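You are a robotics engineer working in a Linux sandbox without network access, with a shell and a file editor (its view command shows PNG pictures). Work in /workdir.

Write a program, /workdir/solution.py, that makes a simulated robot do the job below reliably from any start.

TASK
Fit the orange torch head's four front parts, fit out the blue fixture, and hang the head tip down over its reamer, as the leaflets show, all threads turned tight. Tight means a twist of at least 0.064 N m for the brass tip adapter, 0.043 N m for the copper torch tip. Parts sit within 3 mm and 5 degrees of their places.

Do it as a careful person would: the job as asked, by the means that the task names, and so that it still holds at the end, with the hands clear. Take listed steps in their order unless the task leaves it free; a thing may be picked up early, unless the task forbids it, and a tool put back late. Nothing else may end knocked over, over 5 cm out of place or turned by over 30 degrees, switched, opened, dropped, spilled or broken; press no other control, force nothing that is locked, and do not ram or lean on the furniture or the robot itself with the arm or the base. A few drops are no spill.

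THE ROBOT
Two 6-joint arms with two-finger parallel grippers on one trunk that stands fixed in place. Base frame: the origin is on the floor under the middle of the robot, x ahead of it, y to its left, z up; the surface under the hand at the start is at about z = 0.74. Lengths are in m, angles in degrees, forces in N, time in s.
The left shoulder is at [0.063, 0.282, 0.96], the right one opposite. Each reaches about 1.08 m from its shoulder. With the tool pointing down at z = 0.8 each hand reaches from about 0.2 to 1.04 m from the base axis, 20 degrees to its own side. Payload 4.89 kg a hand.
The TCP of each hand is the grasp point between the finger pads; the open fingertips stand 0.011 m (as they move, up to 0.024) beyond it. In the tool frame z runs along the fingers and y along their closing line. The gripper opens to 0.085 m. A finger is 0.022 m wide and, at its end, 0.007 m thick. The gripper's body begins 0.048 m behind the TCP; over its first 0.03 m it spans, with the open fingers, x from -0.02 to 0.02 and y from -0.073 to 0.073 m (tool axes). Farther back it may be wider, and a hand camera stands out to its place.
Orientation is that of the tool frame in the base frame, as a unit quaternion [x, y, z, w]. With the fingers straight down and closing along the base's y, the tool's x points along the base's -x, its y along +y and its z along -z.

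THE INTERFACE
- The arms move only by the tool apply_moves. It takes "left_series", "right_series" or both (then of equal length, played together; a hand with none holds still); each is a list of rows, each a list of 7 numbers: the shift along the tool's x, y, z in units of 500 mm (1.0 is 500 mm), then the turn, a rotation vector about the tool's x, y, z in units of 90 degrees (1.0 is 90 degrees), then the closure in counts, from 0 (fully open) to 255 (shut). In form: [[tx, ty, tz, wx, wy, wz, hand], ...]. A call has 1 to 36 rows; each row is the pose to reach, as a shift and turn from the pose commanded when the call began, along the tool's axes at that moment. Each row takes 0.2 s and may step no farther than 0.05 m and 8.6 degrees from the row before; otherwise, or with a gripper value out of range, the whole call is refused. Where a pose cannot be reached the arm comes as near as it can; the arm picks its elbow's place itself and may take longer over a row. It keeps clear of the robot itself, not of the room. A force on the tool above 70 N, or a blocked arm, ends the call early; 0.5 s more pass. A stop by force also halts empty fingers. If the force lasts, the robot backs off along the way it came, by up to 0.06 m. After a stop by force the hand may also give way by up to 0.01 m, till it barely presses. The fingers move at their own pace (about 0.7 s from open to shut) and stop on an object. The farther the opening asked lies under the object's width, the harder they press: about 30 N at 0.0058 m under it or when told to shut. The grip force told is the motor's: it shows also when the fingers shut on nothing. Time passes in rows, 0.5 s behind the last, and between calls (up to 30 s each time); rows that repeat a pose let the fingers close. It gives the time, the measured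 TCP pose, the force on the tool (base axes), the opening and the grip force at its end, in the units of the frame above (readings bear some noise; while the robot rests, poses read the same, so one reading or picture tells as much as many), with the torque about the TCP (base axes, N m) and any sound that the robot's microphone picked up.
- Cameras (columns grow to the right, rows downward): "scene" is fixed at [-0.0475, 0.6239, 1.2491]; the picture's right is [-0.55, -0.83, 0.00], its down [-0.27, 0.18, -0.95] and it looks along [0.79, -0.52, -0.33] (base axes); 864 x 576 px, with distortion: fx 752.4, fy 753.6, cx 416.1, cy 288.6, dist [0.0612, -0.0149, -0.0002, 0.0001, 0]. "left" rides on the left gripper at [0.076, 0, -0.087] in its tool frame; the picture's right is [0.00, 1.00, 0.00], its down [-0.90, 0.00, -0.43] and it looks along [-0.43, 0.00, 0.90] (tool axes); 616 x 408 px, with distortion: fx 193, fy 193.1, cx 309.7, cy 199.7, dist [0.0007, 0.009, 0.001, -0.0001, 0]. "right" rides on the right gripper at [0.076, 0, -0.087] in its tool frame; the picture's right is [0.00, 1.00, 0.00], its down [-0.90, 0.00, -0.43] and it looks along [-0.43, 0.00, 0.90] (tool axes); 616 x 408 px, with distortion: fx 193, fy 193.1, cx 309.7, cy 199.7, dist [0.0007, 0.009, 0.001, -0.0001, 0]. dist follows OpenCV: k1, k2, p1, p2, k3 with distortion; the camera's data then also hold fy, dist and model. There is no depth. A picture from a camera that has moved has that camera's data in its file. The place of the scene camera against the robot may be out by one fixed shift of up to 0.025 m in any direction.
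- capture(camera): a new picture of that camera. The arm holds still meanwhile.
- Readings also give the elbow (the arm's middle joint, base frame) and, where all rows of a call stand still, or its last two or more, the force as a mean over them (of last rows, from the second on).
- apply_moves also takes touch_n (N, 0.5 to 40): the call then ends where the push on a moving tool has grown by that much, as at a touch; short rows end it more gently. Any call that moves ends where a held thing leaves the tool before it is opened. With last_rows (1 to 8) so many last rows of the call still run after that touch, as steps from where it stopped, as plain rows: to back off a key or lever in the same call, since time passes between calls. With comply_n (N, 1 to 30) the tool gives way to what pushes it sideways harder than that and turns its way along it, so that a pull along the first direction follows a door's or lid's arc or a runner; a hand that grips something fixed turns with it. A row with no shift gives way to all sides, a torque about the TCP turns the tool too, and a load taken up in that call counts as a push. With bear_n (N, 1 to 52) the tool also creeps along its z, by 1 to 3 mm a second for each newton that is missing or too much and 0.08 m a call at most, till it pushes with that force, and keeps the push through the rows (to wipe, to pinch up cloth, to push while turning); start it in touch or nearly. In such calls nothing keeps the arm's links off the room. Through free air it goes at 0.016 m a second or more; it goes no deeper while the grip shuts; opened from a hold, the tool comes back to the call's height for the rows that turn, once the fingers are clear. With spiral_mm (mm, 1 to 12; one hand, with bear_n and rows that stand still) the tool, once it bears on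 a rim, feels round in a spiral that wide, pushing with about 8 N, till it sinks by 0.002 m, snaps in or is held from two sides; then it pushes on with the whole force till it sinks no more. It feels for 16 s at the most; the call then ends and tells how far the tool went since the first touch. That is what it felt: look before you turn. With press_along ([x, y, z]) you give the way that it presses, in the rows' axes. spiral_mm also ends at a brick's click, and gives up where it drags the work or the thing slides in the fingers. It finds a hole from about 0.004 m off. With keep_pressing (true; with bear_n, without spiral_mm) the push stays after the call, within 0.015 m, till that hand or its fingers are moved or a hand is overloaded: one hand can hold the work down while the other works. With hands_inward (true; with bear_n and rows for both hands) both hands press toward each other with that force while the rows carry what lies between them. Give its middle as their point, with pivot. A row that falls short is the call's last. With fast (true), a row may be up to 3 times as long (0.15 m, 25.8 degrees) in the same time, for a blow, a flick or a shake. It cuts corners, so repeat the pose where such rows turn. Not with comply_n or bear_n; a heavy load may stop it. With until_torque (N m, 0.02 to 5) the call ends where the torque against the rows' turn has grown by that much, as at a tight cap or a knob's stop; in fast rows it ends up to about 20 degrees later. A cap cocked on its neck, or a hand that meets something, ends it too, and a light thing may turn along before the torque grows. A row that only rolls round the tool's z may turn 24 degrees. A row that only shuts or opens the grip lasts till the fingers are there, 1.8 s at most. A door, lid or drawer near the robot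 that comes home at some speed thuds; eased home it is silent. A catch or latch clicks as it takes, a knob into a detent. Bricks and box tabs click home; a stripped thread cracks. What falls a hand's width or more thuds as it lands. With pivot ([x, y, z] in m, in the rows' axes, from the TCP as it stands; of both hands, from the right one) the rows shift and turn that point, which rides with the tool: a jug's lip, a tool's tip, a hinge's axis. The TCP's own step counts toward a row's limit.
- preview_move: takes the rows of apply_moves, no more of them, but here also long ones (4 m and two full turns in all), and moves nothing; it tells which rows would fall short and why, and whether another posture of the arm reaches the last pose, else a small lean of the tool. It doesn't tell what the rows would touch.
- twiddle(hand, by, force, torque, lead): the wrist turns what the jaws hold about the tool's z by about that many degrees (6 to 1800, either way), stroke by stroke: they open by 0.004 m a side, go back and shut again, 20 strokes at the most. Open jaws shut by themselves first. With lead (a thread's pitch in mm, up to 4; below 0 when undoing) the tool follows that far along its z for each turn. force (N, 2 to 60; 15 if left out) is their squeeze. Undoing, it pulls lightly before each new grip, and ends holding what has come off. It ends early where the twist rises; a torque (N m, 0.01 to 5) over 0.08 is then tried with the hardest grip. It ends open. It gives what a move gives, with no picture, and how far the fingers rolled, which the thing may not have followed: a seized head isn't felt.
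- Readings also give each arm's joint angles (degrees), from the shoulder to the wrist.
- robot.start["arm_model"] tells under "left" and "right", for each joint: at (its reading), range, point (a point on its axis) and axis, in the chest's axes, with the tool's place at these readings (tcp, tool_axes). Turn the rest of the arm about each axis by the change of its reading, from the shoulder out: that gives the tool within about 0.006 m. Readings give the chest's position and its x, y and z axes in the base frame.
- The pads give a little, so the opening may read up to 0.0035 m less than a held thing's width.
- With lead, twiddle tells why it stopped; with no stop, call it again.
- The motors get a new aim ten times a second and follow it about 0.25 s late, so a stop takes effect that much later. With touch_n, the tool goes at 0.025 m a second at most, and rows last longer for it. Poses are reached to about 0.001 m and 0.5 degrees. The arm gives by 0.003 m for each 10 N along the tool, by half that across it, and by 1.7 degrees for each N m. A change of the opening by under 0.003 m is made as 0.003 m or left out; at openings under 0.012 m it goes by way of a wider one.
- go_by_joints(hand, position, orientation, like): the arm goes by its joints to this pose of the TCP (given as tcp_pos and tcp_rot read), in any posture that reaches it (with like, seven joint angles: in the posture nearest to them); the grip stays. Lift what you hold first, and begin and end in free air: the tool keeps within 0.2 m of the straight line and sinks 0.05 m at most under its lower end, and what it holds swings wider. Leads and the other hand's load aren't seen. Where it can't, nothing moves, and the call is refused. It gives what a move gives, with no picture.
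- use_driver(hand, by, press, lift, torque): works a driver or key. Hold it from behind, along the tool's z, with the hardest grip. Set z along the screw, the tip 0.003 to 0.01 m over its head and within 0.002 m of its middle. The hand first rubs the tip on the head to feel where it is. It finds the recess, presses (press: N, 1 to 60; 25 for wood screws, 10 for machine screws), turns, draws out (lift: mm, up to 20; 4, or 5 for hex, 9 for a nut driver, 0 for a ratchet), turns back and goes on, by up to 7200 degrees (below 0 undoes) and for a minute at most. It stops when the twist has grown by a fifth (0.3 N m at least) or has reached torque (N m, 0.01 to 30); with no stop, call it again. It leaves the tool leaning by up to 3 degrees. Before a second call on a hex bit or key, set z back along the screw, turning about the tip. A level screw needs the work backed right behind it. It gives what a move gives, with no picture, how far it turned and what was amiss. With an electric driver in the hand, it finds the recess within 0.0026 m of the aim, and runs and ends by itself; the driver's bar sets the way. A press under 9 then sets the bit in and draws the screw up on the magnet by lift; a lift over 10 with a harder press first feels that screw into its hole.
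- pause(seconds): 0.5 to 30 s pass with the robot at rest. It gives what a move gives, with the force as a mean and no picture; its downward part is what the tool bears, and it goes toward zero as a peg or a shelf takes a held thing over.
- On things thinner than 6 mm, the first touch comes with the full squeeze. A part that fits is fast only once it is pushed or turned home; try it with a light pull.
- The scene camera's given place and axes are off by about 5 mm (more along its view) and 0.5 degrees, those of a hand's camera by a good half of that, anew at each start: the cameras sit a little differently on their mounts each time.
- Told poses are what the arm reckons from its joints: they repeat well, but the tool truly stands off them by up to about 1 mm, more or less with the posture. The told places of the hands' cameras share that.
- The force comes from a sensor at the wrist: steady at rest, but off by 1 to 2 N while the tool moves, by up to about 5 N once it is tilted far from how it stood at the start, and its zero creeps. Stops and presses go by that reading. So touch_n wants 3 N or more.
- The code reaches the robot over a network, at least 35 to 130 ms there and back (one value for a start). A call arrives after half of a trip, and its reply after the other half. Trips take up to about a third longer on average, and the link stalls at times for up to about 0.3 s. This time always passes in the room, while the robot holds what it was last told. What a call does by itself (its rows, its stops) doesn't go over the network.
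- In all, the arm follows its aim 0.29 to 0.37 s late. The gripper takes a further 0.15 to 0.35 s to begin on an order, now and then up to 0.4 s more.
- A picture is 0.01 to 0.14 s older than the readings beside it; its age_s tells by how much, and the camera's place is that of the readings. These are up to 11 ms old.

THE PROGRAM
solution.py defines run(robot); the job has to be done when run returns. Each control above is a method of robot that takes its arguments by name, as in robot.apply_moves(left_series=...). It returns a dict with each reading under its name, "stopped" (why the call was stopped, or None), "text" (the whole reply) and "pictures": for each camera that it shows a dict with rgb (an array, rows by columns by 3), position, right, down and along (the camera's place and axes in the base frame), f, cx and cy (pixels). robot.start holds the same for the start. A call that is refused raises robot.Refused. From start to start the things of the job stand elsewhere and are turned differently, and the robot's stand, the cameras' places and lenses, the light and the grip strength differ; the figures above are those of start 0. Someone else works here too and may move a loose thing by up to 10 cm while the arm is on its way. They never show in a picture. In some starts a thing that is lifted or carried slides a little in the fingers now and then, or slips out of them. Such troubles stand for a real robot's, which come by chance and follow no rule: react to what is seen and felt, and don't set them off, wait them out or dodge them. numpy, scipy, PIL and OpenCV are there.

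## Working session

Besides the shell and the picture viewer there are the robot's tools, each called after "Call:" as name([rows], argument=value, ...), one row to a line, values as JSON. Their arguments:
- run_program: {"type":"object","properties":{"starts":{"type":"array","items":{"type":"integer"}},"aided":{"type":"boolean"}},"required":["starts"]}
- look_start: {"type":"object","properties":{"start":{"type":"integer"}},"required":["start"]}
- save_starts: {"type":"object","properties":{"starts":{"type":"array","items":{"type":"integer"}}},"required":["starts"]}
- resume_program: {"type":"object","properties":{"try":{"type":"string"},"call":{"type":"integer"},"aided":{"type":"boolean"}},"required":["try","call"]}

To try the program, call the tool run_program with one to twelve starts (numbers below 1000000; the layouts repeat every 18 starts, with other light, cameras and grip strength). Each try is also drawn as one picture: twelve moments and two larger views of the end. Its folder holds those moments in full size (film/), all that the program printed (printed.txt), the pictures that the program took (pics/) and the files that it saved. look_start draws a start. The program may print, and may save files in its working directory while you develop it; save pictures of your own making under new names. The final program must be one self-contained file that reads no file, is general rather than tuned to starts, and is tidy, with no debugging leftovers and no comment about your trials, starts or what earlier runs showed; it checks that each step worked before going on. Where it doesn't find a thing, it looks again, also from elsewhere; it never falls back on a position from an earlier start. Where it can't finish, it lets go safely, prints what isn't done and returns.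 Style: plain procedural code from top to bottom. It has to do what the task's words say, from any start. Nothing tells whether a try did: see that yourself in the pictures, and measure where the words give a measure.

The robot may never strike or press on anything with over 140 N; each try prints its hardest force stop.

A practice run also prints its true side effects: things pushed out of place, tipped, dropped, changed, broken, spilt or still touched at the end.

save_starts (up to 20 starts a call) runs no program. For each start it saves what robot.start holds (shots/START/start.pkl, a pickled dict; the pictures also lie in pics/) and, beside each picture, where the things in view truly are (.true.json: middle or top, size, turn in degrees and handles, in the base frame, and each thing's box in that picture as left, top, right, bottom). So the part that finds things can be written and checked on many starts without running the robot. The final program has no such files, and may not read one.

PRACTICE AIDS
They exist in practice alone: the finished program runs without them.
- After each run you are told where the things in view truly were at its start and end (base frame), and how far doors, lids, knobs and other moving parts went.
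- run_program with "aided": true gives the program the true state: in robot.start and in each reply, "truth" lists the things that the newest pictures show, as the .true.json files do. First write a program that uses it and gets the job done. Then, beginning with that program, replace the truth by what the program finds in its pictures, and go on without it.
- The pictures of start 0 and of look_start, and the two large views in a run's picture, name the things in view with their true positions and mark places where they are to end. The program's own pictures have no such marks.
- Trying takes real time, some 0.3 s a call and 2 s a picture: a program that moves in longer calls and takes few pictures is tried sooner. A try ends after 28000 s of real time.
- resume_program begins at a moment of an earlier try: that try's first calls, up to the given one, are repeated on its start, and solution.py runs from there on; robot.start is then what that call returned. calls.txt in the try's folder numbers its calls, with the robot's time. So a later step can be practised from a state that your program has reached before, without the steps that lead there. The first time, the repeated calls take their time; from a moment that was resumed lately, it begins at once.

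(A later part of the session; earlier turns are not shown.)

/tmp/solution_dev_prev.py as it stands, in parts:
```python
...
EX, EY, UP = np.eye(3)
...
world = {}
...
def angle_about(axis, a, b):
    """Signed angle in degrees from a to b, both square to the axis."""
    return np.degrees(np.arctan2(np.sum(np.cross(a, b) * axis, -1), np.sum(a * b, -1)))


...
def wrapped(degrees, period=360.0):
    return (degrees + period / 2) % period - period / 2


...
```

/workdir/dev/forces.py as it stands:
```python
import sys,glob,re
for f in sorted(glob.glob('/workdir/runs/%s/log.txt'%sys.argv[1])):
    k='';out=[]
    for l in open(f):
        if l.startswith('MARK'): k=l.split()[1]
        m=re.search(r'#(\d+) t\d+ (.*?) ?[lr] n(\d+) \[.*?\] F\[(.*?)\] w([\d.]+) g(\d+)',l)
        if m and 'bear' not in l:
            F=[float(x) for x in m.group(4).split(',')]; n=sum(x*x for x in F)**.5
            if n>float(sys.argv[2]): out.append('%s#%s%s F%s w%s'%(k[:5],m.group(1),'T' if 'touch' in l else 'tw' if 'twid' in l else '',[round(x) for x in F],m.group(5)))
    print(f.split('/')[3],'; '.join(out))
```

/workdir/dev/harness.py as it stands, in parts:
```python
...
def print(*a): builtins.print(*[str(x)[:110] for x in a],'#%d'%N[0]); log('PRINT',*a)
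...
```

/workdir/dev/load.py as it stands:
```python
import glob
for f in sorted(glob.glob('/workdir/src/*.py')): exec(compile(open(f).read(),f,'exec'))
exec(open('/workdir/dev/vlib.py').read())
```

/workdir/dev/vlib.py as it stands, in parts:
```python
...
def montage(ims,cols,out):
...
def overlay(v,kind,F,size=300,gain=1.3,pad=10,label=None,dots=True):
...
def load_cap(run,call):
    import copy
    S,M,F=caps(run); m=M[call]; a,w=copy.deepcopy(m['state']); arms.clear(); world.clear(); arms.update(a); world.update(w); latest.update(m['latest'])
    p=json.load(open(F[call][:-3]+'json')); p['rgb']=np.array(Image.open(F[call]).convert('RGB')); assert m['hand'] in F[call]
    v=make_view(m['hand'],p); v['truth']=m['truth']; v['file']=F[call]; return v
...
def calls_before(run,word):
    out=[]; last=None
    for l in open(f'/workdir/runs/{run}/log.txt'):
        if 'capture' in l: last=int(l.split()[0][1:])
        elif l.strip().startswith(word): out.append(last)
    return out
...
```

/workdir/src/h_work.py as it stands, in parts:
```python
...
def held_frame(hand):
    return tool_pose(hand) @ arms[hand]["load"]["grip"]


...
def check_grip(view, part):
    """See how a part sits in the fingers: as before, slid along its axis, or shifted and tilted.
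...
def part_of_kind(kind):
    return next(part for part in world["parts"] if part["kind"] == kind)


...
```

Call:
run_program(starts=[132,133,134,135,136,137,138,139])

```text
start 132: the program ran to its end; ended at 1567 s after 685 calls; force stops 0; side effects: none; picture: runs/034_start132/film.png
truly, at the start (base frame, m): reamer middle [0.68, 0.375, 0.763], turned -90.0 degrees; head rest middle [0.77, -0.041, 0.8], turned 96.0 degrees; small oil flask middle [0.536, -0.171, 0.786], turned -40.0 degrees; yellow spatter cup middle [0.612, -0.348, 0.757], turned -170.0 degrees; silver reserve nozzle middle [0.465, 0.263, 0.776], turned 100.0 degrees; silver reserve nozzle middle [0.534, -0.239, 0.776], turned 170.0 degrees; silver reserve nozzle middle [0.501, -0.059, 0.776], turned -176.0 degrees; orange torch head middle [0.598, 0.427, 0.766], turned -178.0 degrees; brass spray cup middle [0.499, 0.142, 0.753], turned -26.0 degrees; brass tip adapter middle [0.561, 0.412, 0.756], turned 164.0 degrees; white gas diffuser middle [0.769, 0.544, 0.751], turned 122.0 degrees; copper torch tip middle [0.666, 0.464, 0.754], turned -25.0 degrees; copper torch nozzle middle [0.763, 0.234, 0.776], turned -38.0 degrees; torch head leaflet middle [0.917, 0.44, 0.873], turned -94.0 degrees; fixture leaflet middle [0.943, -0.203, 0.873], turned -85.0 degrees
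truly, at the end (base frame, m): reamer middle [0.65, 0.115, 0.832], turned -67.0 degrees; head rest middle [0.65, 0.115, 0.87], turned 111.0 degrees; small oil flask middle [0.671, -0.05, 0.802], turned -70.0 degrees; yellow spatter cup middle [0.582, -0.051, 0.773], turned 90.0 degrees; silver reserve nozzle middle [0.565, 0.145, 0.792], turned 87.0 degrees; silver reserve nozzle middle [0.565, 0.031, 0.792], turned -150.0 degrees; silver reserve nozzle middle [0.565, 0.089, 0.792], turned -130.0 degrees; orange torch head middle [0.649, 0.114, 1.005], turned 62.0 degrees; brass spray cup middle [0.65, 0.038, 0.823], turned 50.0 degrees; copper torch nozzle middle [0.649, 0.114, 0.894], turned -171.0 degrees
head: the hand cannot get to its seat #61
head: it has moved too far in the fingers #66
reamer: stopped in row 11 (left hand): the held thing left the tool; the commanded pose is now the measured on #364
reamer: it is no longer where it was #410
reamer: stopped in row 6 (right hand): the held thing left the tool; the commanded pose is now the measured on #444
spatter cup: stopped in row 9 (right hand): the held thing left the tool; the commanded pose is now the measur #577
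All done. #685

start 133: the program ran to its end; ended at 901 s after 326 calls; force stops 0; side effects: none; picture: runs/034_start133/film.png
truly, at the start (base frame, m): reamer middle [0.697, 0.23, 0.752], turned 21.0 degrees; head rest middle [0.545, -0.33, 0.8], turned 79.0 degrees; small oil flask middle [0.455, -0.358, 0.786], turned -136.0 degrees; yellow spatter cup middle [0.647, -0.262, 0.757], turned 151.0 degrees; silver reserve nozzle middle [0.789, -0.04, 0.776], turned 81.0 degrees; silver reserve nozzle middle [0.731, -0.295, 0.776], turned 114.0 degrees; silver reserve nozzle middle [0.637, -0.445, 0.776], turned 121.0 degrees; orange torch head middle [0.625, 0.135, 0.853], turned -90.0 degrees; brass spray cup middle [0.432, -0.082, 0.753], turned -24.0 degrees; brass tip adapter middle [0.812, 0.207, 0.756], turned 97.0 degrees; white gas diffuser middle [0.502, 0.054, 0.751], turned -140.0 degrees; copper torch tip middle [0.68, 0.325, 0.766], turned -90.0 degrees; copper torch nozzle middle [0.513, 0.249, 0.776], turned -80.0 degrees; fixture leaflet middle [0.927, -0.322, 0.873], turned -98.0 degrees
truly, at the end (base frame, m): reamer middle [0.65, 0.015, 0.832], turned -176.0 degrees; head rest middle [0.65, 0.015, 0.87], turned 108.0 degrees; small oil flask middle [0.672, -0.15, 0.802], turned -121.0 degrees; yellow spatter cup middle [0.582, -0.152, 0.773], turned 90.0 degrees; silver reserve nozzle middle [0.565, -0.012, 0.792], turned 112.0 degrees; silver reserve nozzle middle [0.565, 0.045, 0.792], turned 143.0 degrees; silver reserve nozzle middle [0.564, -0.069, 0.792], turned 165.0 degrees; orange torch head middle [0.65, 0.014, 1.005], turned -118.0 degrees; brass spray cup middle [0.65, -0.062, 0.823], turned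 22.0 degrees; copper torch nozzle middle [0.65, 0.014, 0.894], turned -116.0 degrees
All done. #326

start 134: the program ran to its end; ended at 826 s after 316 calls; force stops 0; side effects: none; picture: runs/034_start134/film.png
truly, at the start (base frame, m): reamer middle [0.48, 0.325, 0.763], turned -90.0 degrees; head rest middle [0.449, -0.222, 0.8], turned -116.0 degrees; small oil flask middle [0.221, -0.083, 0.786], turned 167.0 degrees; yellow spatter cup middle [0.363, -0.316, 0.757], turned -88.0 degrees; silver reserve nozzle middle [0.331, -0.2, 0.776], turned 47.0 degrees; silver reserve nozzle middle [0.533, -0.434, 0.776], turned -116.0 degrees; silver reserve nozzle middle [0.522, -0.275, 0.776], turned -115.0 degrees; orange torch head middle [0.444, 0.266, 0.837], turned 84.0 degrees; brass spray cup middle [0.582, -0.237, 0.753], turned -88.0 degrees; brass tip adapter middle [0.518, 0.122, 0.756], turned 63.0 degrees; white gas diffuser middle [0.364, 0.507, 0.751], turned 142.0 degrees; copper torch tip middle [0.48, 0.375, 0.766], turned -90.0 degrees; copper torch nozzle middle [0.54, 0.266, 0.776], turned 119.0 degrees; torch head leaflet middle [0.718, 0.346, 0.873], turned -98.0 degrees; fixture leaflet middle [0.736, -0.228, 0.873], turned -92.0 degrees
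truly, at the end (base frame, m): reamer middle [0.45, 0.065, 0.832], turned -120.0 degrees; head rest middle [0.45, 0.065, 0.87], turned -70.0 degrees; small oil flask middle [0.472, -0.1, 0.802], turned 167.0 degrees; yellow spatter cup middle [0.382, -0.102, 0.773], turned -90.0 degrees; silver reserve nozzle middle [0.364, -0.019, 0.792], turned 90.0 degrees; silver reserve nozzle middle [0.365, 0.094, 0.792], turned -86.0 degrees; silver reserve nozzle middle [0.364, 0.038, 0.792], turned -70.0 degrees; orange torch head middle [0.449, 0.065, 1.005], turned 47.0 degrees; brass spray cup middle [0.45, -0.012, 0.823], turned -43.0 degrees; copper torch nozzle middle [0.449, 0.065, 0.894], turned 31.0 degrees
All done. #316

start 135: the program ran to its end; ended at 918 s after 334 calls; force stops 0; side effects: none; picture: runs/034_start135/film.png
truly, at the start (base frame, m): reamer middle [0.79, 0.221, 0.759], turned 129.0 degrees; head rest middle [0.888, -0.003, 0.8], turned -54.0 degrees; small oil flask middle [0.751, -0.278, 0.786], turned -110.0 degrees; yellow spatter cup middle [0.843, -0.271, 0.757], turned 0.0 degrees; silver reserve nozzle middle [0.629, 0.072, 0.776], turned 137.0 degrees; silver reserve nozzle middle [0.63, -0.159, 0.776], turned -119.0 degrees; silver reserve nozzle middle [0.613, -0.001, 0.776], turned 168.0 degrees; orange torch head middle [0.775, 0.135, 0.853], turned -90.0 degrees; brass spray cup middle [0.816, -0.326, 0.753], turned -98.0 degrees; brass tip adapter middle [0.567, 0.179, 0.756], turned 93.0 degrees; white gas diffuser middle [0.638, 0.196, 0.751], turned 5.0 degrees; copper torch tip middle [0.83, 0.325, 0.766], turned -90.0 degrees; copper torch nozzle middle [0.764, 0.457, 0.776], turned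 82.0 degrees
truly, at the end (base frame, m): reamer middle [0.8, 0.015, 0.832], turned 84.0 degrees; head rest middle [0.8, 0.015, 0.87], turned -69.0 degrees; small oil flask middle [0.822, -0.15, 0.802], turned -96.0 degrees; yellow spatter cup middle [0.732, -0.152, 0.773], turned 90.0 degrees; silver reserve nozzle middle [0.715, 0.045, 0.792], turned 120.0 degrees; silver reserve nozzle middle [0.714, -0.069, 0.792], turned -119.0 degrees; silver reserve nozzle middle [0.715, -0.013, 0.792], turned -148.0 degrees; orange torch head middle [0.8, 0.014, 1.005], turned 0.0 degrees; brass spray cup middle [0.8, -0.062, 0.823], turned 22.0 degrees; copper torch nozzle middle [0.8, 0.014, 0.894], turned 172.0 degrees
All done. #334

start 136: the program ran to its end; ended at 853 s after 322 calls; force stops 0; side effects: none; picture: runs/034_start136/film.png
truly, at the start (base frame, m): reamer middle [0.735, 0.336, 0.759], turned -141.0 degrees; head rest middle [0.528, -0.229, 0.8], turned 93.0 degrees; small oil flask middle [0.848, 0.09, 0.786], turned 2.0 degrees; yellow spatter cup middle [0.589, -0.406, 0.757], turned 109.0 degrees; silver reserve nozzle middle [0.544, -0.059, 0.776], turned 99.0 degrees; silver reserve nozzle middle [0.79, -0.125, 0.776], turned 107.0 degrees; silver reserve nozzle middle [0.521, -0.429, 0.776], turned -6.0 degrees; orange torch head middle [0.675, 0.235, 0.853], turned -90.0 degrees; brass spray cup middle [0.656, -0.159, 0.753], turned 90.0 degrees; brass tip adapter middle [0.58, 0.334, 0.756], turned -83.0 degrees; white gas diffuser middle [0.561, 0.52, 0.751], turned -137.0 degrees; copper torch tip middle [0.73, 0.425, 0.766], turned -90.0 degrees; copper torch nozzle middle [0.805, 0.297, 0.776], turned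 -146.0 degrees; torch head leaflet middle [0.978, 0.452, 0.873], turned -98.0 degrees
truly, at the end (base frame, m): reamer middle [0.7, 0.115, 0.832], turned -157.0 degrees; head rest middle [0.7, 0.114, 0.87], turned 124.0 degrees; small oil flask middle [0.721, -0.05, 0.802], turned -27.0 degrees; yellow spatter cup middle [0.632, -0.052, 0.773], turned 90.0 degrees; silver reserve nozzle middle [0.615, 0.145, 0.792], turned 90.0 degrees; silver reserve nozzle middle [0.615, 0.031, 0.792], turned 138.0 degrees; silver reserve nozzle middle [0.615, 0.088, 0.792], turned 38.0 degrees; orange torch head middle [0.7, 0.115, 1.005], turned -88.0 degrees; brass spray cup middle [0.7, 0.038, 0.823], turned 165.0 degrees; copper torch nozzle middle [0.7, 0.115, 0.894], turned -140.0 degrees
All done. #322

start 137: the program ran to its end; ended at 1299 s after 504 calls; force stops 0; side effects: none; picture: runs/034_start137/film.png
truly, at the start (base frame, m): reamer middle [0.78, 0.325, 0.763], turned -90.0 degrees; head rest middle [0.836, -0.027, 0.8], turned 98.0 degrees; small oil flask middle [0.793, -0.289, 0.786], turned 144.0 degrees; yellow spatter cup middle [0.648, -0.405, 0.757], turned -131.0 degrees; silver reserve nozzle middle [0.847, -0.166, 0.776], turned 165.0 degrees; silver reserve nozzle middle [0.638, -0.192, 0.776], turned -124.0 degrees; silver reserve nozzle middle [0.585, -0.217, 0.776], turned -20.0 degrees; orange torch head middle [0.714, 0.39, 0.766], turned 136.0 degrees; brass spray cup middle [0.714, -0.23, 0.753], turned -113.0 degrees; brass tip adapter middle [0.589, 0.408, 0.756], turned 147.0 degrees; white gas diffuser middle [0.899, 0.041, 0.751], turned -7.0 degrees; copper torch tip middle [0.78, 0.375, 0.766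], turned -90.0 degrees; copper torch nozzle middle [0.66, 0.453, 0.753], turned 37.0 degrees
truly, at the end (base frame, m): reamer middle [0.75, 0.065, 0.832], turned -105.0 degrees; head rest middle [0.75, 0.065, 0.87], turned 106.0 degrees; small oil flask middle [0.771, -0.1, 0.802], turned 159.0 degrees; yellow spatter cup middle [0.682, -0.101, 0.773], turned -90.0 degrees; silver reserve nozzle middle [0.665, 0.095, 0.792], turned -180.0 degrees; silver reserve nozzle middle [0.665, -0.019, 0.792], turned -139.0 degrees; silver reserve nozzle middle [0.665, 0.037, 0.792], turned 40.0 degrees; orange torch head middle [0.75, 0.065, 1.005], turned -139.0 degrees; brass spray cup middle [0.75, -0.012, 0.823], turned 16.0 degrees; copper torch nozzle middle [0.75, 0.065, 0.894], turned -83.0 degrees
spray cup: stopped in row 11 (right hand): the held thing left the tool; the commanded pose is now the measure #254
spray cup: the spray cup is not on its seat #264
spatter cup: it is no longer where it was #355
spatter cup: stopped in row 12 (right hand): the held thing left the tool; the commanded pose is now the measu #378
torch: it slid in the fingers #476
All done. #504

start 138: the program ran to its end; ended at 1024 s after 399 calls; force stops 0; side effects: none; picture: runs/034_start138/film.png
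truly, at the start (base frame, m): reamer middle [0.821, 0.227, 0.752], turned 24.0 degrees; head rest middle [0.568, -0.106, 0.8], turned -55.0 degrees; small oil flask middle [0.828, -0.344, 0.786], turned 178.0 degrees; yellow spatter cup middle [0.617, -0.428, 0.757], turned 172.0 degrees; silver reserve nozzle middle [0.756, -0.293, 0.776], turned 147.0 degrees; silver reserve nozzle middle [0.666, -0.018, 0.776], turned 146.0 degrees; silver reserve nozzle middle [0.577, -0.234, 0.776], turned 54.0 degrees; orange torch head middle [0.775, 0.135, 0.853], turned -90.0 degrees; brass spray cup middle [0.698, -0.426, 0.753], turned -70.0 degrees; brass tip adapter middle [0.96, 0.05, 0.756], turned 154.0 degrees; white gas diffuser middle [0.891, 0.216, 0.751], turned 105.0 degrees; copper torch tip middle [0.809, 0.36, 0.754], turned 18.0 degrees; copper torch nozzle middle [0.608, 0.188, 0.776], turned 166.0 degrees
truly, at the end (base frame, m): reamer middle [0.8, 0.016, 0.832], turned -47.0 degrees; head rest middle [0.8, 0.016, 0.87], turned -70.0 degrees; small oil flask middle [0.822, -0.15, 0.802], turned -167.0 degrees; yellow spatter cup middle [0.732, -0.152, 0.773], turned 90.0 degrees; silver reserve nozzle middle [0.715, -0.069, 0.792], turned -172.0 degrees; silver reserve nozzle middle [0.715, -0.012, 0.792], turned -169.0 degrees; silver reserve nozzle middle [0.715, 0.045, 0.792], turned 83.0 degrees; orange torch head middle [0.801, 0.016, 1.005], turned 2.0 degrees; brass spray cup middle [0.8, -0.062, 0.823], turned -26.0 degrees; copper torch nozzle middle [0.801, 0.016, 0.894], turned 59.0 degrees
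reamer: stopped in row 5 (left hand): the held thing left the tool; the commanded pose is now the measured one #214
All done. #399

start 139: the program ran to its end; ended at 955 s after 363 calls; force stops 0; side effects: none; picture: runs/034_start139/film.png
truly, at the start (base frame, m): reamer middle [0.731, 0.375, 0.763], turned -92.0 degrees; head rest middle [0.642, -0.176, 0.8], turned -29.0 degrees; small oil flask middle [0.778, -0.31, 0.786], turned -88.0 degrees; yellow spatter cup middle [0.749, -0.148, 0.757], turned -138.0 degrees; silver reserve nozzle middle [0.473, -0.187, 0.776], turned 12.0 degrees; silver reserve nozzle middle [0.487, -0.056, 0.776], turned -50.0 degrees; silver reserve nozzle middle [0.817, -0.248, 0.776], turned 129.0 degrees; orange torch head middle [0.533, 0.443, 0.766], turned 170.0 degrees; brass spray cup middle [0.621, -0.378, 0.753], turned -64.0 degrees; brass tip adapter middle [0.616, 0.296, 0.756], turned 85.0 degrees; white gas diffuser middle [0.499, 0.153, 0.751], turned -137.0 degrees; copper torch tip middle [0.73, 0.425, 0.766], turned -90.0 degrees; copper torch nozzle middle [0.493, 0.443, 0.776], turned 65.0 degrees; torch head leaflet middle [0.949, 0.48, 0.873], turned -90.0 degrees; fixture leaflet middle [0.949, -0.2, 0.873], turned -90.0 degrees
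truly, at the end (base frame, m): reamer middle [0.7, 0.115, 0.832], turned -107.0 degrees; head rest middle [0.7, 0.115, 0.87], turned 1.0 degrees; small oil flask middle [0.721, -0.05, 0.802], turned -73.0 degrees; yellow spatter cup middle [0.632, -0.052, 0.773], turned -90.0 degrees; silver reserve nozzle middle [0.615, 0.088, 0.792], turned 161.0 degrees; silver reserve nozzle middle [0.615, 0.145, 0.792], turned -65.0 degrees; silver reserve nozzle middle [0.615, 0.031, 0.792], turned 173.0 degrees; orange torch head middle [0.699, 0.114, 1.005], turned 137.0 degrees; brass spray cup middle [0.7, 0.038, 0.823], turned -19.0 degrees; copper torch nozzle middle [0.699, 0.114, 0.894], turned 100.0 degrees
All done. #363
```

```bash
cd /workdir; python3 dev/brief.py '034*' | cut -c1-1500; python3 dev/forces.py '034*' 7.5 | sed -E 's/torch#[0-9]+T? F\[[^]]*\] w5[0-9.]*;? ?//g' | cut -c1-500
```

```text
== 034_start132: insp head insp tip | head#53 seat l c10 55° slid10/16° <head: the hand cannot get to its seat> slid5/11° <head: it has moved too far in the fingers> | head#76 seat r c4 55° slid3/-1° p6 z13 p10 z12 slid4/-0° p21 z4 | adapt#234 slid15/-0° tw760 tw1 | diffu#263 snap | tip#290 tw775 tw1 seated0.54 | nozzl#314 stand l c1 20° | nozzl#328 snap | reame#356 thud <reamer: the held thing left the tool> | reame#365 insp reame lay l c8 90° | reame#390 stand r c8 -45° | reame#407 pre0.00[0] <reamer: it is no longer where it was> | reame#410 insp reame stand r c10 -75° <reamer: the held thing left the tool> | reame#445 <SLOW sightings 12> insp reame stand l c8 -45° | reame#489 | rest#504 | spray#525 snap seated0.53 | flask#552 | spatt#567 thud <spatter cup: the held thing left the tool> | spatt#578 insp spatt slid3/0° | reser#605 | reser#627 | reser#643 slid19/0° |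 torch#662 <All done.> <END real 1691>
== 034_start133: <SLOW sightings 15> insp reame | adapt#47 tw762 tw0 | diffu#75 snap | tip#105 tw787 tw1 | nozzl#130 snap | reame#156 stand l c9 -75° | reame#171 slid2/1° | rest#185 | spray#202 snap | flask#227 | spatt#243 | reser#257 | reser#275 | reser#290 | torch#305 <All done.> <END real 1030>
== 034_start134: | head#41 | adapt#56 pre0.32[0] tw762 tw0 | diffu#82 snap | tip#105 tw788 tw1 | nozzl#130 snap | reame#156 | rest#170 | spray#189 snap | flask#215 | spatt#233 | reser#247 | reser#262 | reser#278 | torch#293 <All done.> <END real 992>
== 034_start135: <SLOW sightings 17> insp reame insp tip | adapt#53 tw762 tw0 | diffu#77 snap | tip#103 tw781 tw1 | nozzl#130 snap | reame#156 | rest#173 stand r c2 20° | rest#187 | spray#209 z3 snap | flask#235 | spatt#250 | reser#265 seated0.53 | reser#284 | reser#299 | torch#314 <All done.> <END real 1108>
== 034_start136: | adapt#41 tw773 tw0 | diffu#72 snap | tip#97 tw773 tw1 | nozzl#123 snap | reame#152 | rest#166 | spray#184 snap | flask#209 | spatt#226 | reser#242 | reser#261 | reser#280 slid13/-0° | torch#296 slid14/0° <All done.> <END real 1011>
== 034_start137: insp head insp nozzl insp tip | head#59 seat l c6 55° | adapt#78 tw767 tw0 | diffu#103 stand l c5 -20° | diffu#116 snap | tip#141 tw791 tw1 | nozzl#166 stand l c8 -75° | nozzl#180 snap | reame#207 | rest#221 slid5/-2° | spray#243 thud <spray cup: the held thing left the tool> | spray#255 <spray cup: the spray cup is not on its seat> | spray#264 insp spray lay l c20 120° | spray#292 stand l c4 -60° | spray#309 snap | flask#337 | spatt#353 pre0.02[0] <spatter cup: it is no longer where it was> | spatt#355 insp spatt thud <spatter cup: the held thing left the tool> | spatt#379 insp spatt | reser#405 | reser#426 | reser#446 | torch#464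 slid20/-0° <torch: it slid in the fingers> | torch#476 slid4/-2° p3 <All done.> <END real 1536>
== 034_start138: <SLOW sightings 14> insp reame insp tip | adapt#53 stand r c5 -30° slid4/-4° | adapt#69 slid16/0° tw765 tw0 | diffu#100 p2 snap | tip#132 seat l c4 0° tw765 tw1 | nozzl#163 snap | reame#189 stand l c15 -75° | reame#204 <reamer: the held thing left the tool> | reame#215 insp reame | rest#242 | spray#260 snap | flask#287 | spatt#302 p3 | reser#323 | reser#339 | reser#356 pre0.34[0] | torch#377 <All done.> <END real 1150>
== 034_start139: <SLOW sightings 16> insp head insp reser insp reame | head#61 lay l c12 90° | head#75 seat l c4 45° | adapt#95 tw776 tw1 | diffu#123 snap | tip#150 tw803 tw1 | nozzl#174 snap | reame#198 | rest#215 | spray#230 snap | flask#254 | spatt#269 | reser#287 | reser#308 | reser#324 | torch#343 <All done.> <END real 1120>
034_start132 head#217T F[-1, 5, -6] w50.9; head#218T F[1, 4, -8] w50.9
034_start133 
034_start134 
034_start135 
034_start136 
034_start137 
034_start138 
034_start139 
```

```bash
cd /workdir; grep -E 'head' runs/034_start132/log.txt | grep -v peck | cut -c1-210 | head -24; grep 'peck head' runs/034_start132/log.txt | sed 's/  peck head//' | tr -s ' ' | tr '\n' ' '; cat > /tmp/t3.py <<'EOF'
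exec(open('/workdir/dev/load.py').read())
run='034_start132'; ims=[]
for c in calls_before(run,'inhand head'):
    v=load_cap(run,c); p=part_of_kind('head'); check_grip(v,p); F=held_frame(p['hand'])
    print(c,'spin',wrapped(angle_about(UP,world['fixture'][:3,0],F[:3,0]),60).round(1))
    ims.append(overlay(v,'head',F,440,1.2,10,str(c)))
montage(ims,3,'/workdir/v/t.png')
EOF
python3 /tmp/t3.py
```

```text
  sight head 20 0.47 [597.9 427.4 766.1] tilt 92.0 az 91; 0.03 [756.9 256.4 837.1] tilt 0.0 az -138
  sight head 3 0.56 [597.9 427.9 766. ] tilt 92.0 az 91; 0.06 [592.8 415.4 837.1] tilt 0.0 az -103
  inspected head True [597.9 427.9 766. ] tilt 92.0 az 91
MARK head 53 real 177
  grasp head seat left cost 10.5 room 0.02 [38.5 -0.  34.7] lean 55.0 side 0.0
  pregrasp head like 0.54 moved [0.5 0.7 0.2] [598.  428.6 766.2] tilt 92.0 az 91
  inhand head [37.6  0.4 36. ] lean 54.8 side -0.0 -> [42.5  0.3 25.5] lean 70.7 side 0.0 shares 0.22 0.66 [597.3 425.9 789.7] tilt 108.0 az 91
PRINT head: the hand cannot get to its seat
  inhand head [42.5  0.3 25.5] lean 70.7 side 0.0 -> [42.   0.4 25. ] lean 70.9 side -0.0 shares 0.65 0.70 [597.4 426.4 822. ] tilt 107.8 az 91
  inhand head [42.   0.4 25. ] lean 70.9 side -0.0 -> [43.   0.1 20.1] lean 81.8 side 0.2 shares 0.36 0.59 [ 434.8 -140.5  784.1] tilt 103.0 az 120
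PRINT head: it has moved too far in the fingers
  inhand head [43.   0.1 20.1] lean 81.8 side 0.2 -> [42.9  0.3 20. ] lean 81.8 side 0.2 shares 0.57 0.59 [ 435.1 -140.3  815.9] tilt 102.9 az 120
  inhand head [42.9  0.3 20. ] lean 81.8 side 0.2 -> [43.9  0.1 20.4] lean 81.7 side 0.2 shares 0.54 0.55 [ 643.4 -200.3  797.1] tilt 91.9 az -140
MARK head 76 real 246
  grasp head seat right cost 4.4 room 0.02 [62.3 -0.  51.3] lean 55.0 side -0.0
  pregrasp head like 0.59 moved [-1.6 -0.9  0.1] [ 641.  -199.6  766.2] tilt 92.0 az -140
  inhand head [62.3  0.3 52.3] lean 54.9 side -0.0 -> [62.7  0.2 52.7] lean 54.8 side -0.0 shares 0.56 0.56 [ 641.1 -199.1  805.8] tilt 91.5 az -140
  inhand head [62.7  0.2 52.7] lean 54.8 side -0.0 -> [59.8 -0.6 52.9] lean 53.6 side 0.2 shares 0.43 0.55 [624.3 235.4 898.6] tilt 1.3 az -154
  seat head [-1.9 -0.6 -0. ] share 0.23
  inhand head [59.8 -0.6 52.9] lean 53.6 side 0.2 -> [59.4 -0.8 52.6] lean 53.7 side 0.2 shares 0.57 0.61 [623.2 234.2 895.4] tilt 0.1 az -107
  seat head [-1.8 -0.8 -0. ] share 0.23
  inhand head [59.4 -0.8 52.6] lean 53.7 side 0.2 -> [63.7 -0.8 55.9] lean 53.6 side 0.2 shares 0.24 0.53 [623.4 233.5 888.9] tilt 0.1 az -111
  seat head [-1.7 -0.7 -0. ] share 0.23
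  seated head share 0.61 [-1.6 -1.1  0.5] [623.4 234.6 853.5] tilt 0.1 az -6
 [-0.2 0.4 13.8]  [-0.2 0.5 13.8]  [-1.1 -2. 11.8]  [ 0.8 0.4 13.7]  [-0.6 -0.9 12.8]  [-0.6 -1.1 12.8]  [ 0.5 0.1 14.3]  [-0.7 -1.4 12.9]  [-0.8 1.3 14.5]  [-1.2 -1.5 12.7]  [-0.7 -1.3 13. ]  [-0.5 0.9 14.4]  [-0.1 -1.8 13.4]  [-1.2 1. 14.2]  [ 1.9 1. 14.4]  [-0.8 -2. 12.3]  [-0.3 -1. 13.4]  [-0.4 -1. 13.5]  [-0.1 -0.7 13.6]  [-0.3 -0.8 13.6]  [ 0.1 1.3 14.8]  [ 0.8 0.4 14.7]  [-0.3 -0.9 13.2]  [-0.8 1.5 14.8]  [ 0.3 -1.2 13.4]  [-1.4 -1.6 12.9]  [ 0.9 -1.2 14. ]  [-1. -0.7 13.3]  [ 1.6 1.6 15. ]  [ 2.5 0.5 14.9]  [ 1.8 -0.5 14.7]  [-2. 1.5 14.9]  [-0.5 -1.9 5.9]  [-0.3 -1.9 8.6]  [-0.7 -1.8 10.4]  [-0.6 -1.6 13. ]  [-0.8 -2.5 3.8] 61 spin 2.3
64 spin 2.2
66 spin -28.6
69 spin -28.5
72 spin 10.5
86 spin 10.0
88 spin -1.9
113 spin -0.6
156 spin 0.6
(1320, 1320)
```

View /workdir/v/t.png

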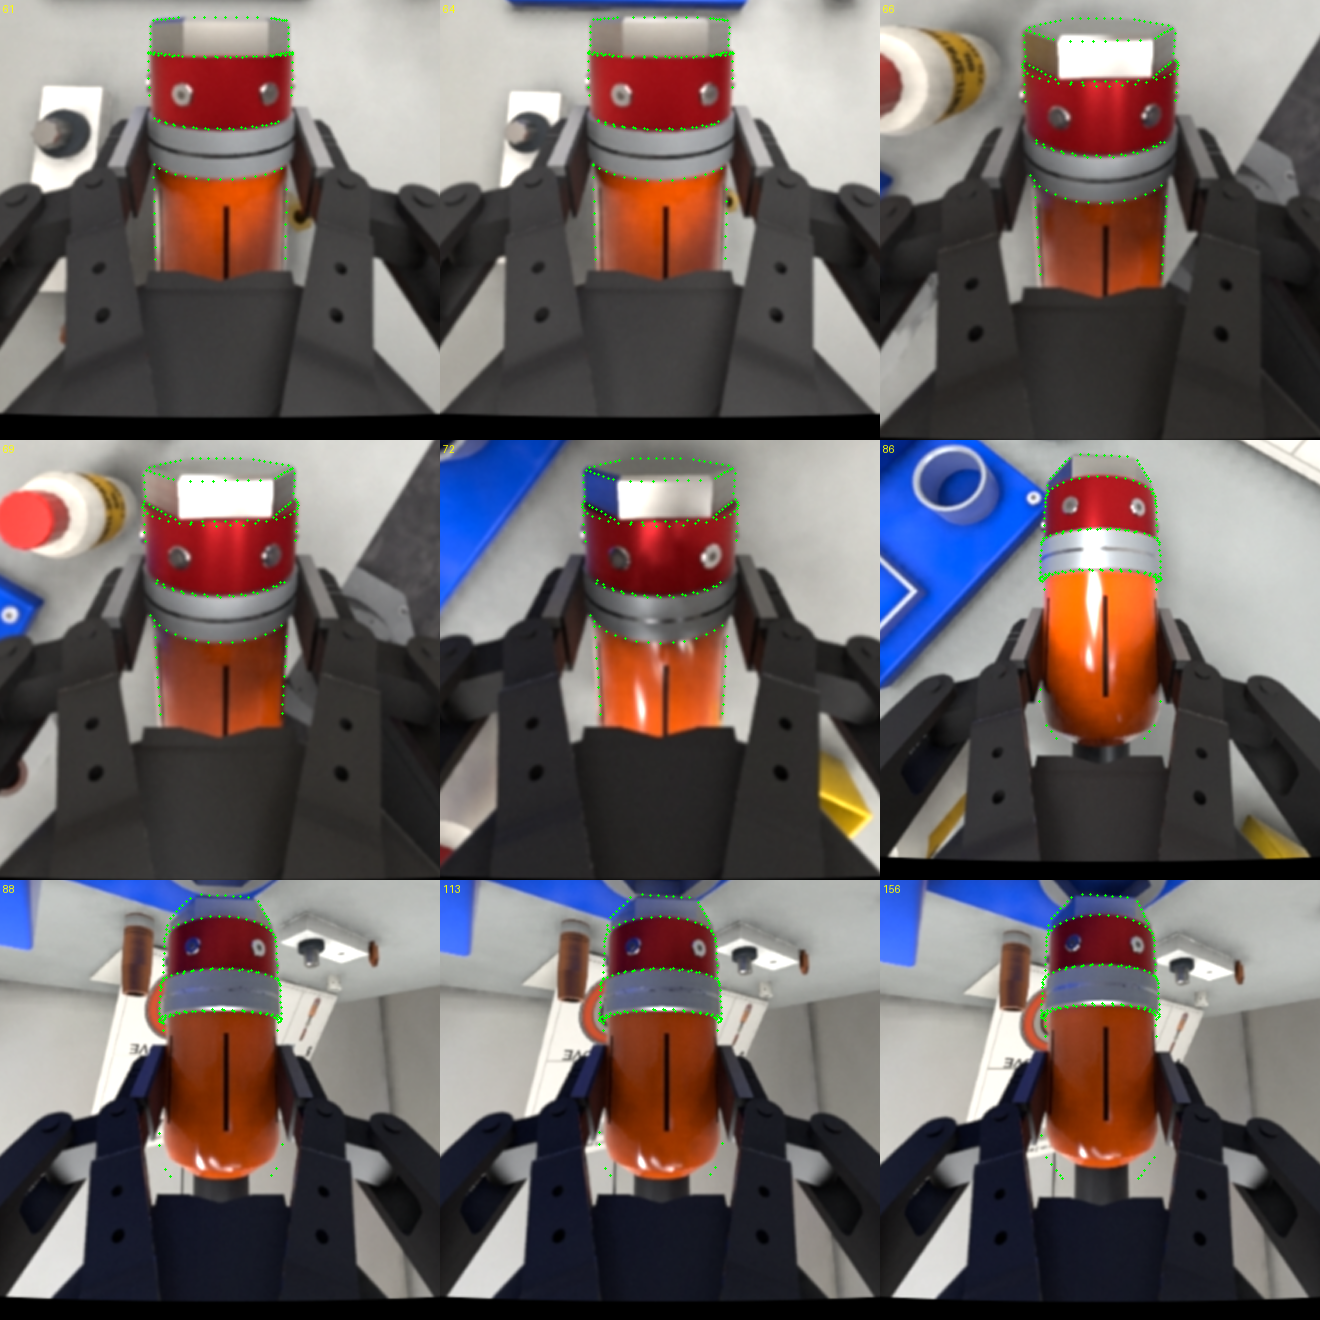

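```bash
cd /workdir; cat /tmp/drop3.py
```

```text
# practice: drop parts on their way to the seat, and recover
_put=put_on_seat; _find=find_again; RNG=[]
def put_on_seat(robot,part):
    if not RNG: RNG.append(np.random.default_rng(int(abs(world['fixture'][0,3])*1e7)))
    rng=RNG[0]; h=part['hand']; seat=seat_goal(part,part)
    if seat is not None and not part.get('dropped') and rng.random()<{'torch':1,'head':1,'nozzle':0,'rest':.1,'reserve':.1}.get(part['kind'],.25) and into_frame(world['fixture'],tool_pose(h)[:3,3])[0]>-.13:
        part['dropped']=True
        follow(robot,h,way_to(h,hover_over(seat,part,part['grip'],True))[:rng.integers(1,4)])
        set_opening(robot,h,part['width']+.01); set_opening(robot,h,0); raise Trouble('HARNESS DROP')
    _put(robot,part)
def find_again(robot,part):
    try: _find(robot,part)
    except Lost:
        if part['kind'] not in ('tip','reamer','spray cup','flask','spatter cup','reserve'): raise
        part.update(fast=True,last=None); world['parts']=[p for p in world['parts'] if p is not part]; part['gone']=True; raise Trouble('HARNESS GAVE UP')
_left=steps_left
def steps_left(): return [p for p in _left() if not p.get('gone')]
```

```bash
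cd /workdir && cat mk.sh && wc -l src/*.py && cat /tmp/drop3.py
```

```text
#!/bin/bash
# mk.sh [run call] [extra.py]
cd /workdir
if [ "$1" = final ]; then cat src/*.py > solution.py; else
cat src/*.py dev/harness.py > solution.py
if [ -n "$2" ]; then echo "RESUME=('$1',$2)" >> solution.py; else echo "RESUME=None" >> solution.py; fi
[ -n "$EXTRA" ] && cat $EXTRA >> solution.py
fi
python3 -c "exec(open('/workdir/solution.py').read().replace(\"open('log.txt','w')\",'None'))" && wc -l solution.py
  209 src/a_base.py
  264 src/b_shapes.py
  184 src/c_see.py
  253 src/d_move.py
  312 src/e_find.py
  168 src/f_survey.py
  203 src/g_plan.py
  460 src/h_work.py
 2053 total
# practice: drop parts on their way to the seat, and recover
_put=put_on_seat; _find=find_again; RNG=[]
def put_on_seat(robot,part):
    if not RNG: RNG.append(np.random.default_rng(int(abs(world['fixture'][0,3])*1e7)))
    rng=RNG[0]; h=part['hand']; seat=seat_goal(part,part)
    if seat is not None and not part.get('dropped') and rng.random()<{'torch':1,'head':1,'nozzle':0,'rest':.1,'reserve':.1}.get(part['kind'],.25) and into_frame(world['fixture'],tool_pose(h)[:3,3])[0]>-.13:
        part['dropped']=True
        follow(robot,h,way_to(h,hover_over(seat,part,part['grip'],True))[:rng.integers(1,4)])
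        set_opening(robot,h,part['width']+.01); set_opening(robot,h,0); raise Trouble('HARNESS DROP')
    _put(robot,part)
def find_again(robot,part):
    try: _find(robot,part)
    except Lost:
        if part['kind'] not in ('tip','reamer','spray cup','flask','spatter cup','reserve'): raise
        part.update(fast=True,last=None); world['parts']=[p for p in world['parts'] if p is not part]; part['gone']=True; raise Trouble('HARNESS GAVE UP')
_left=steps_left
def steps_left(): return [p for p in _left() if not p.get('gone')]
```

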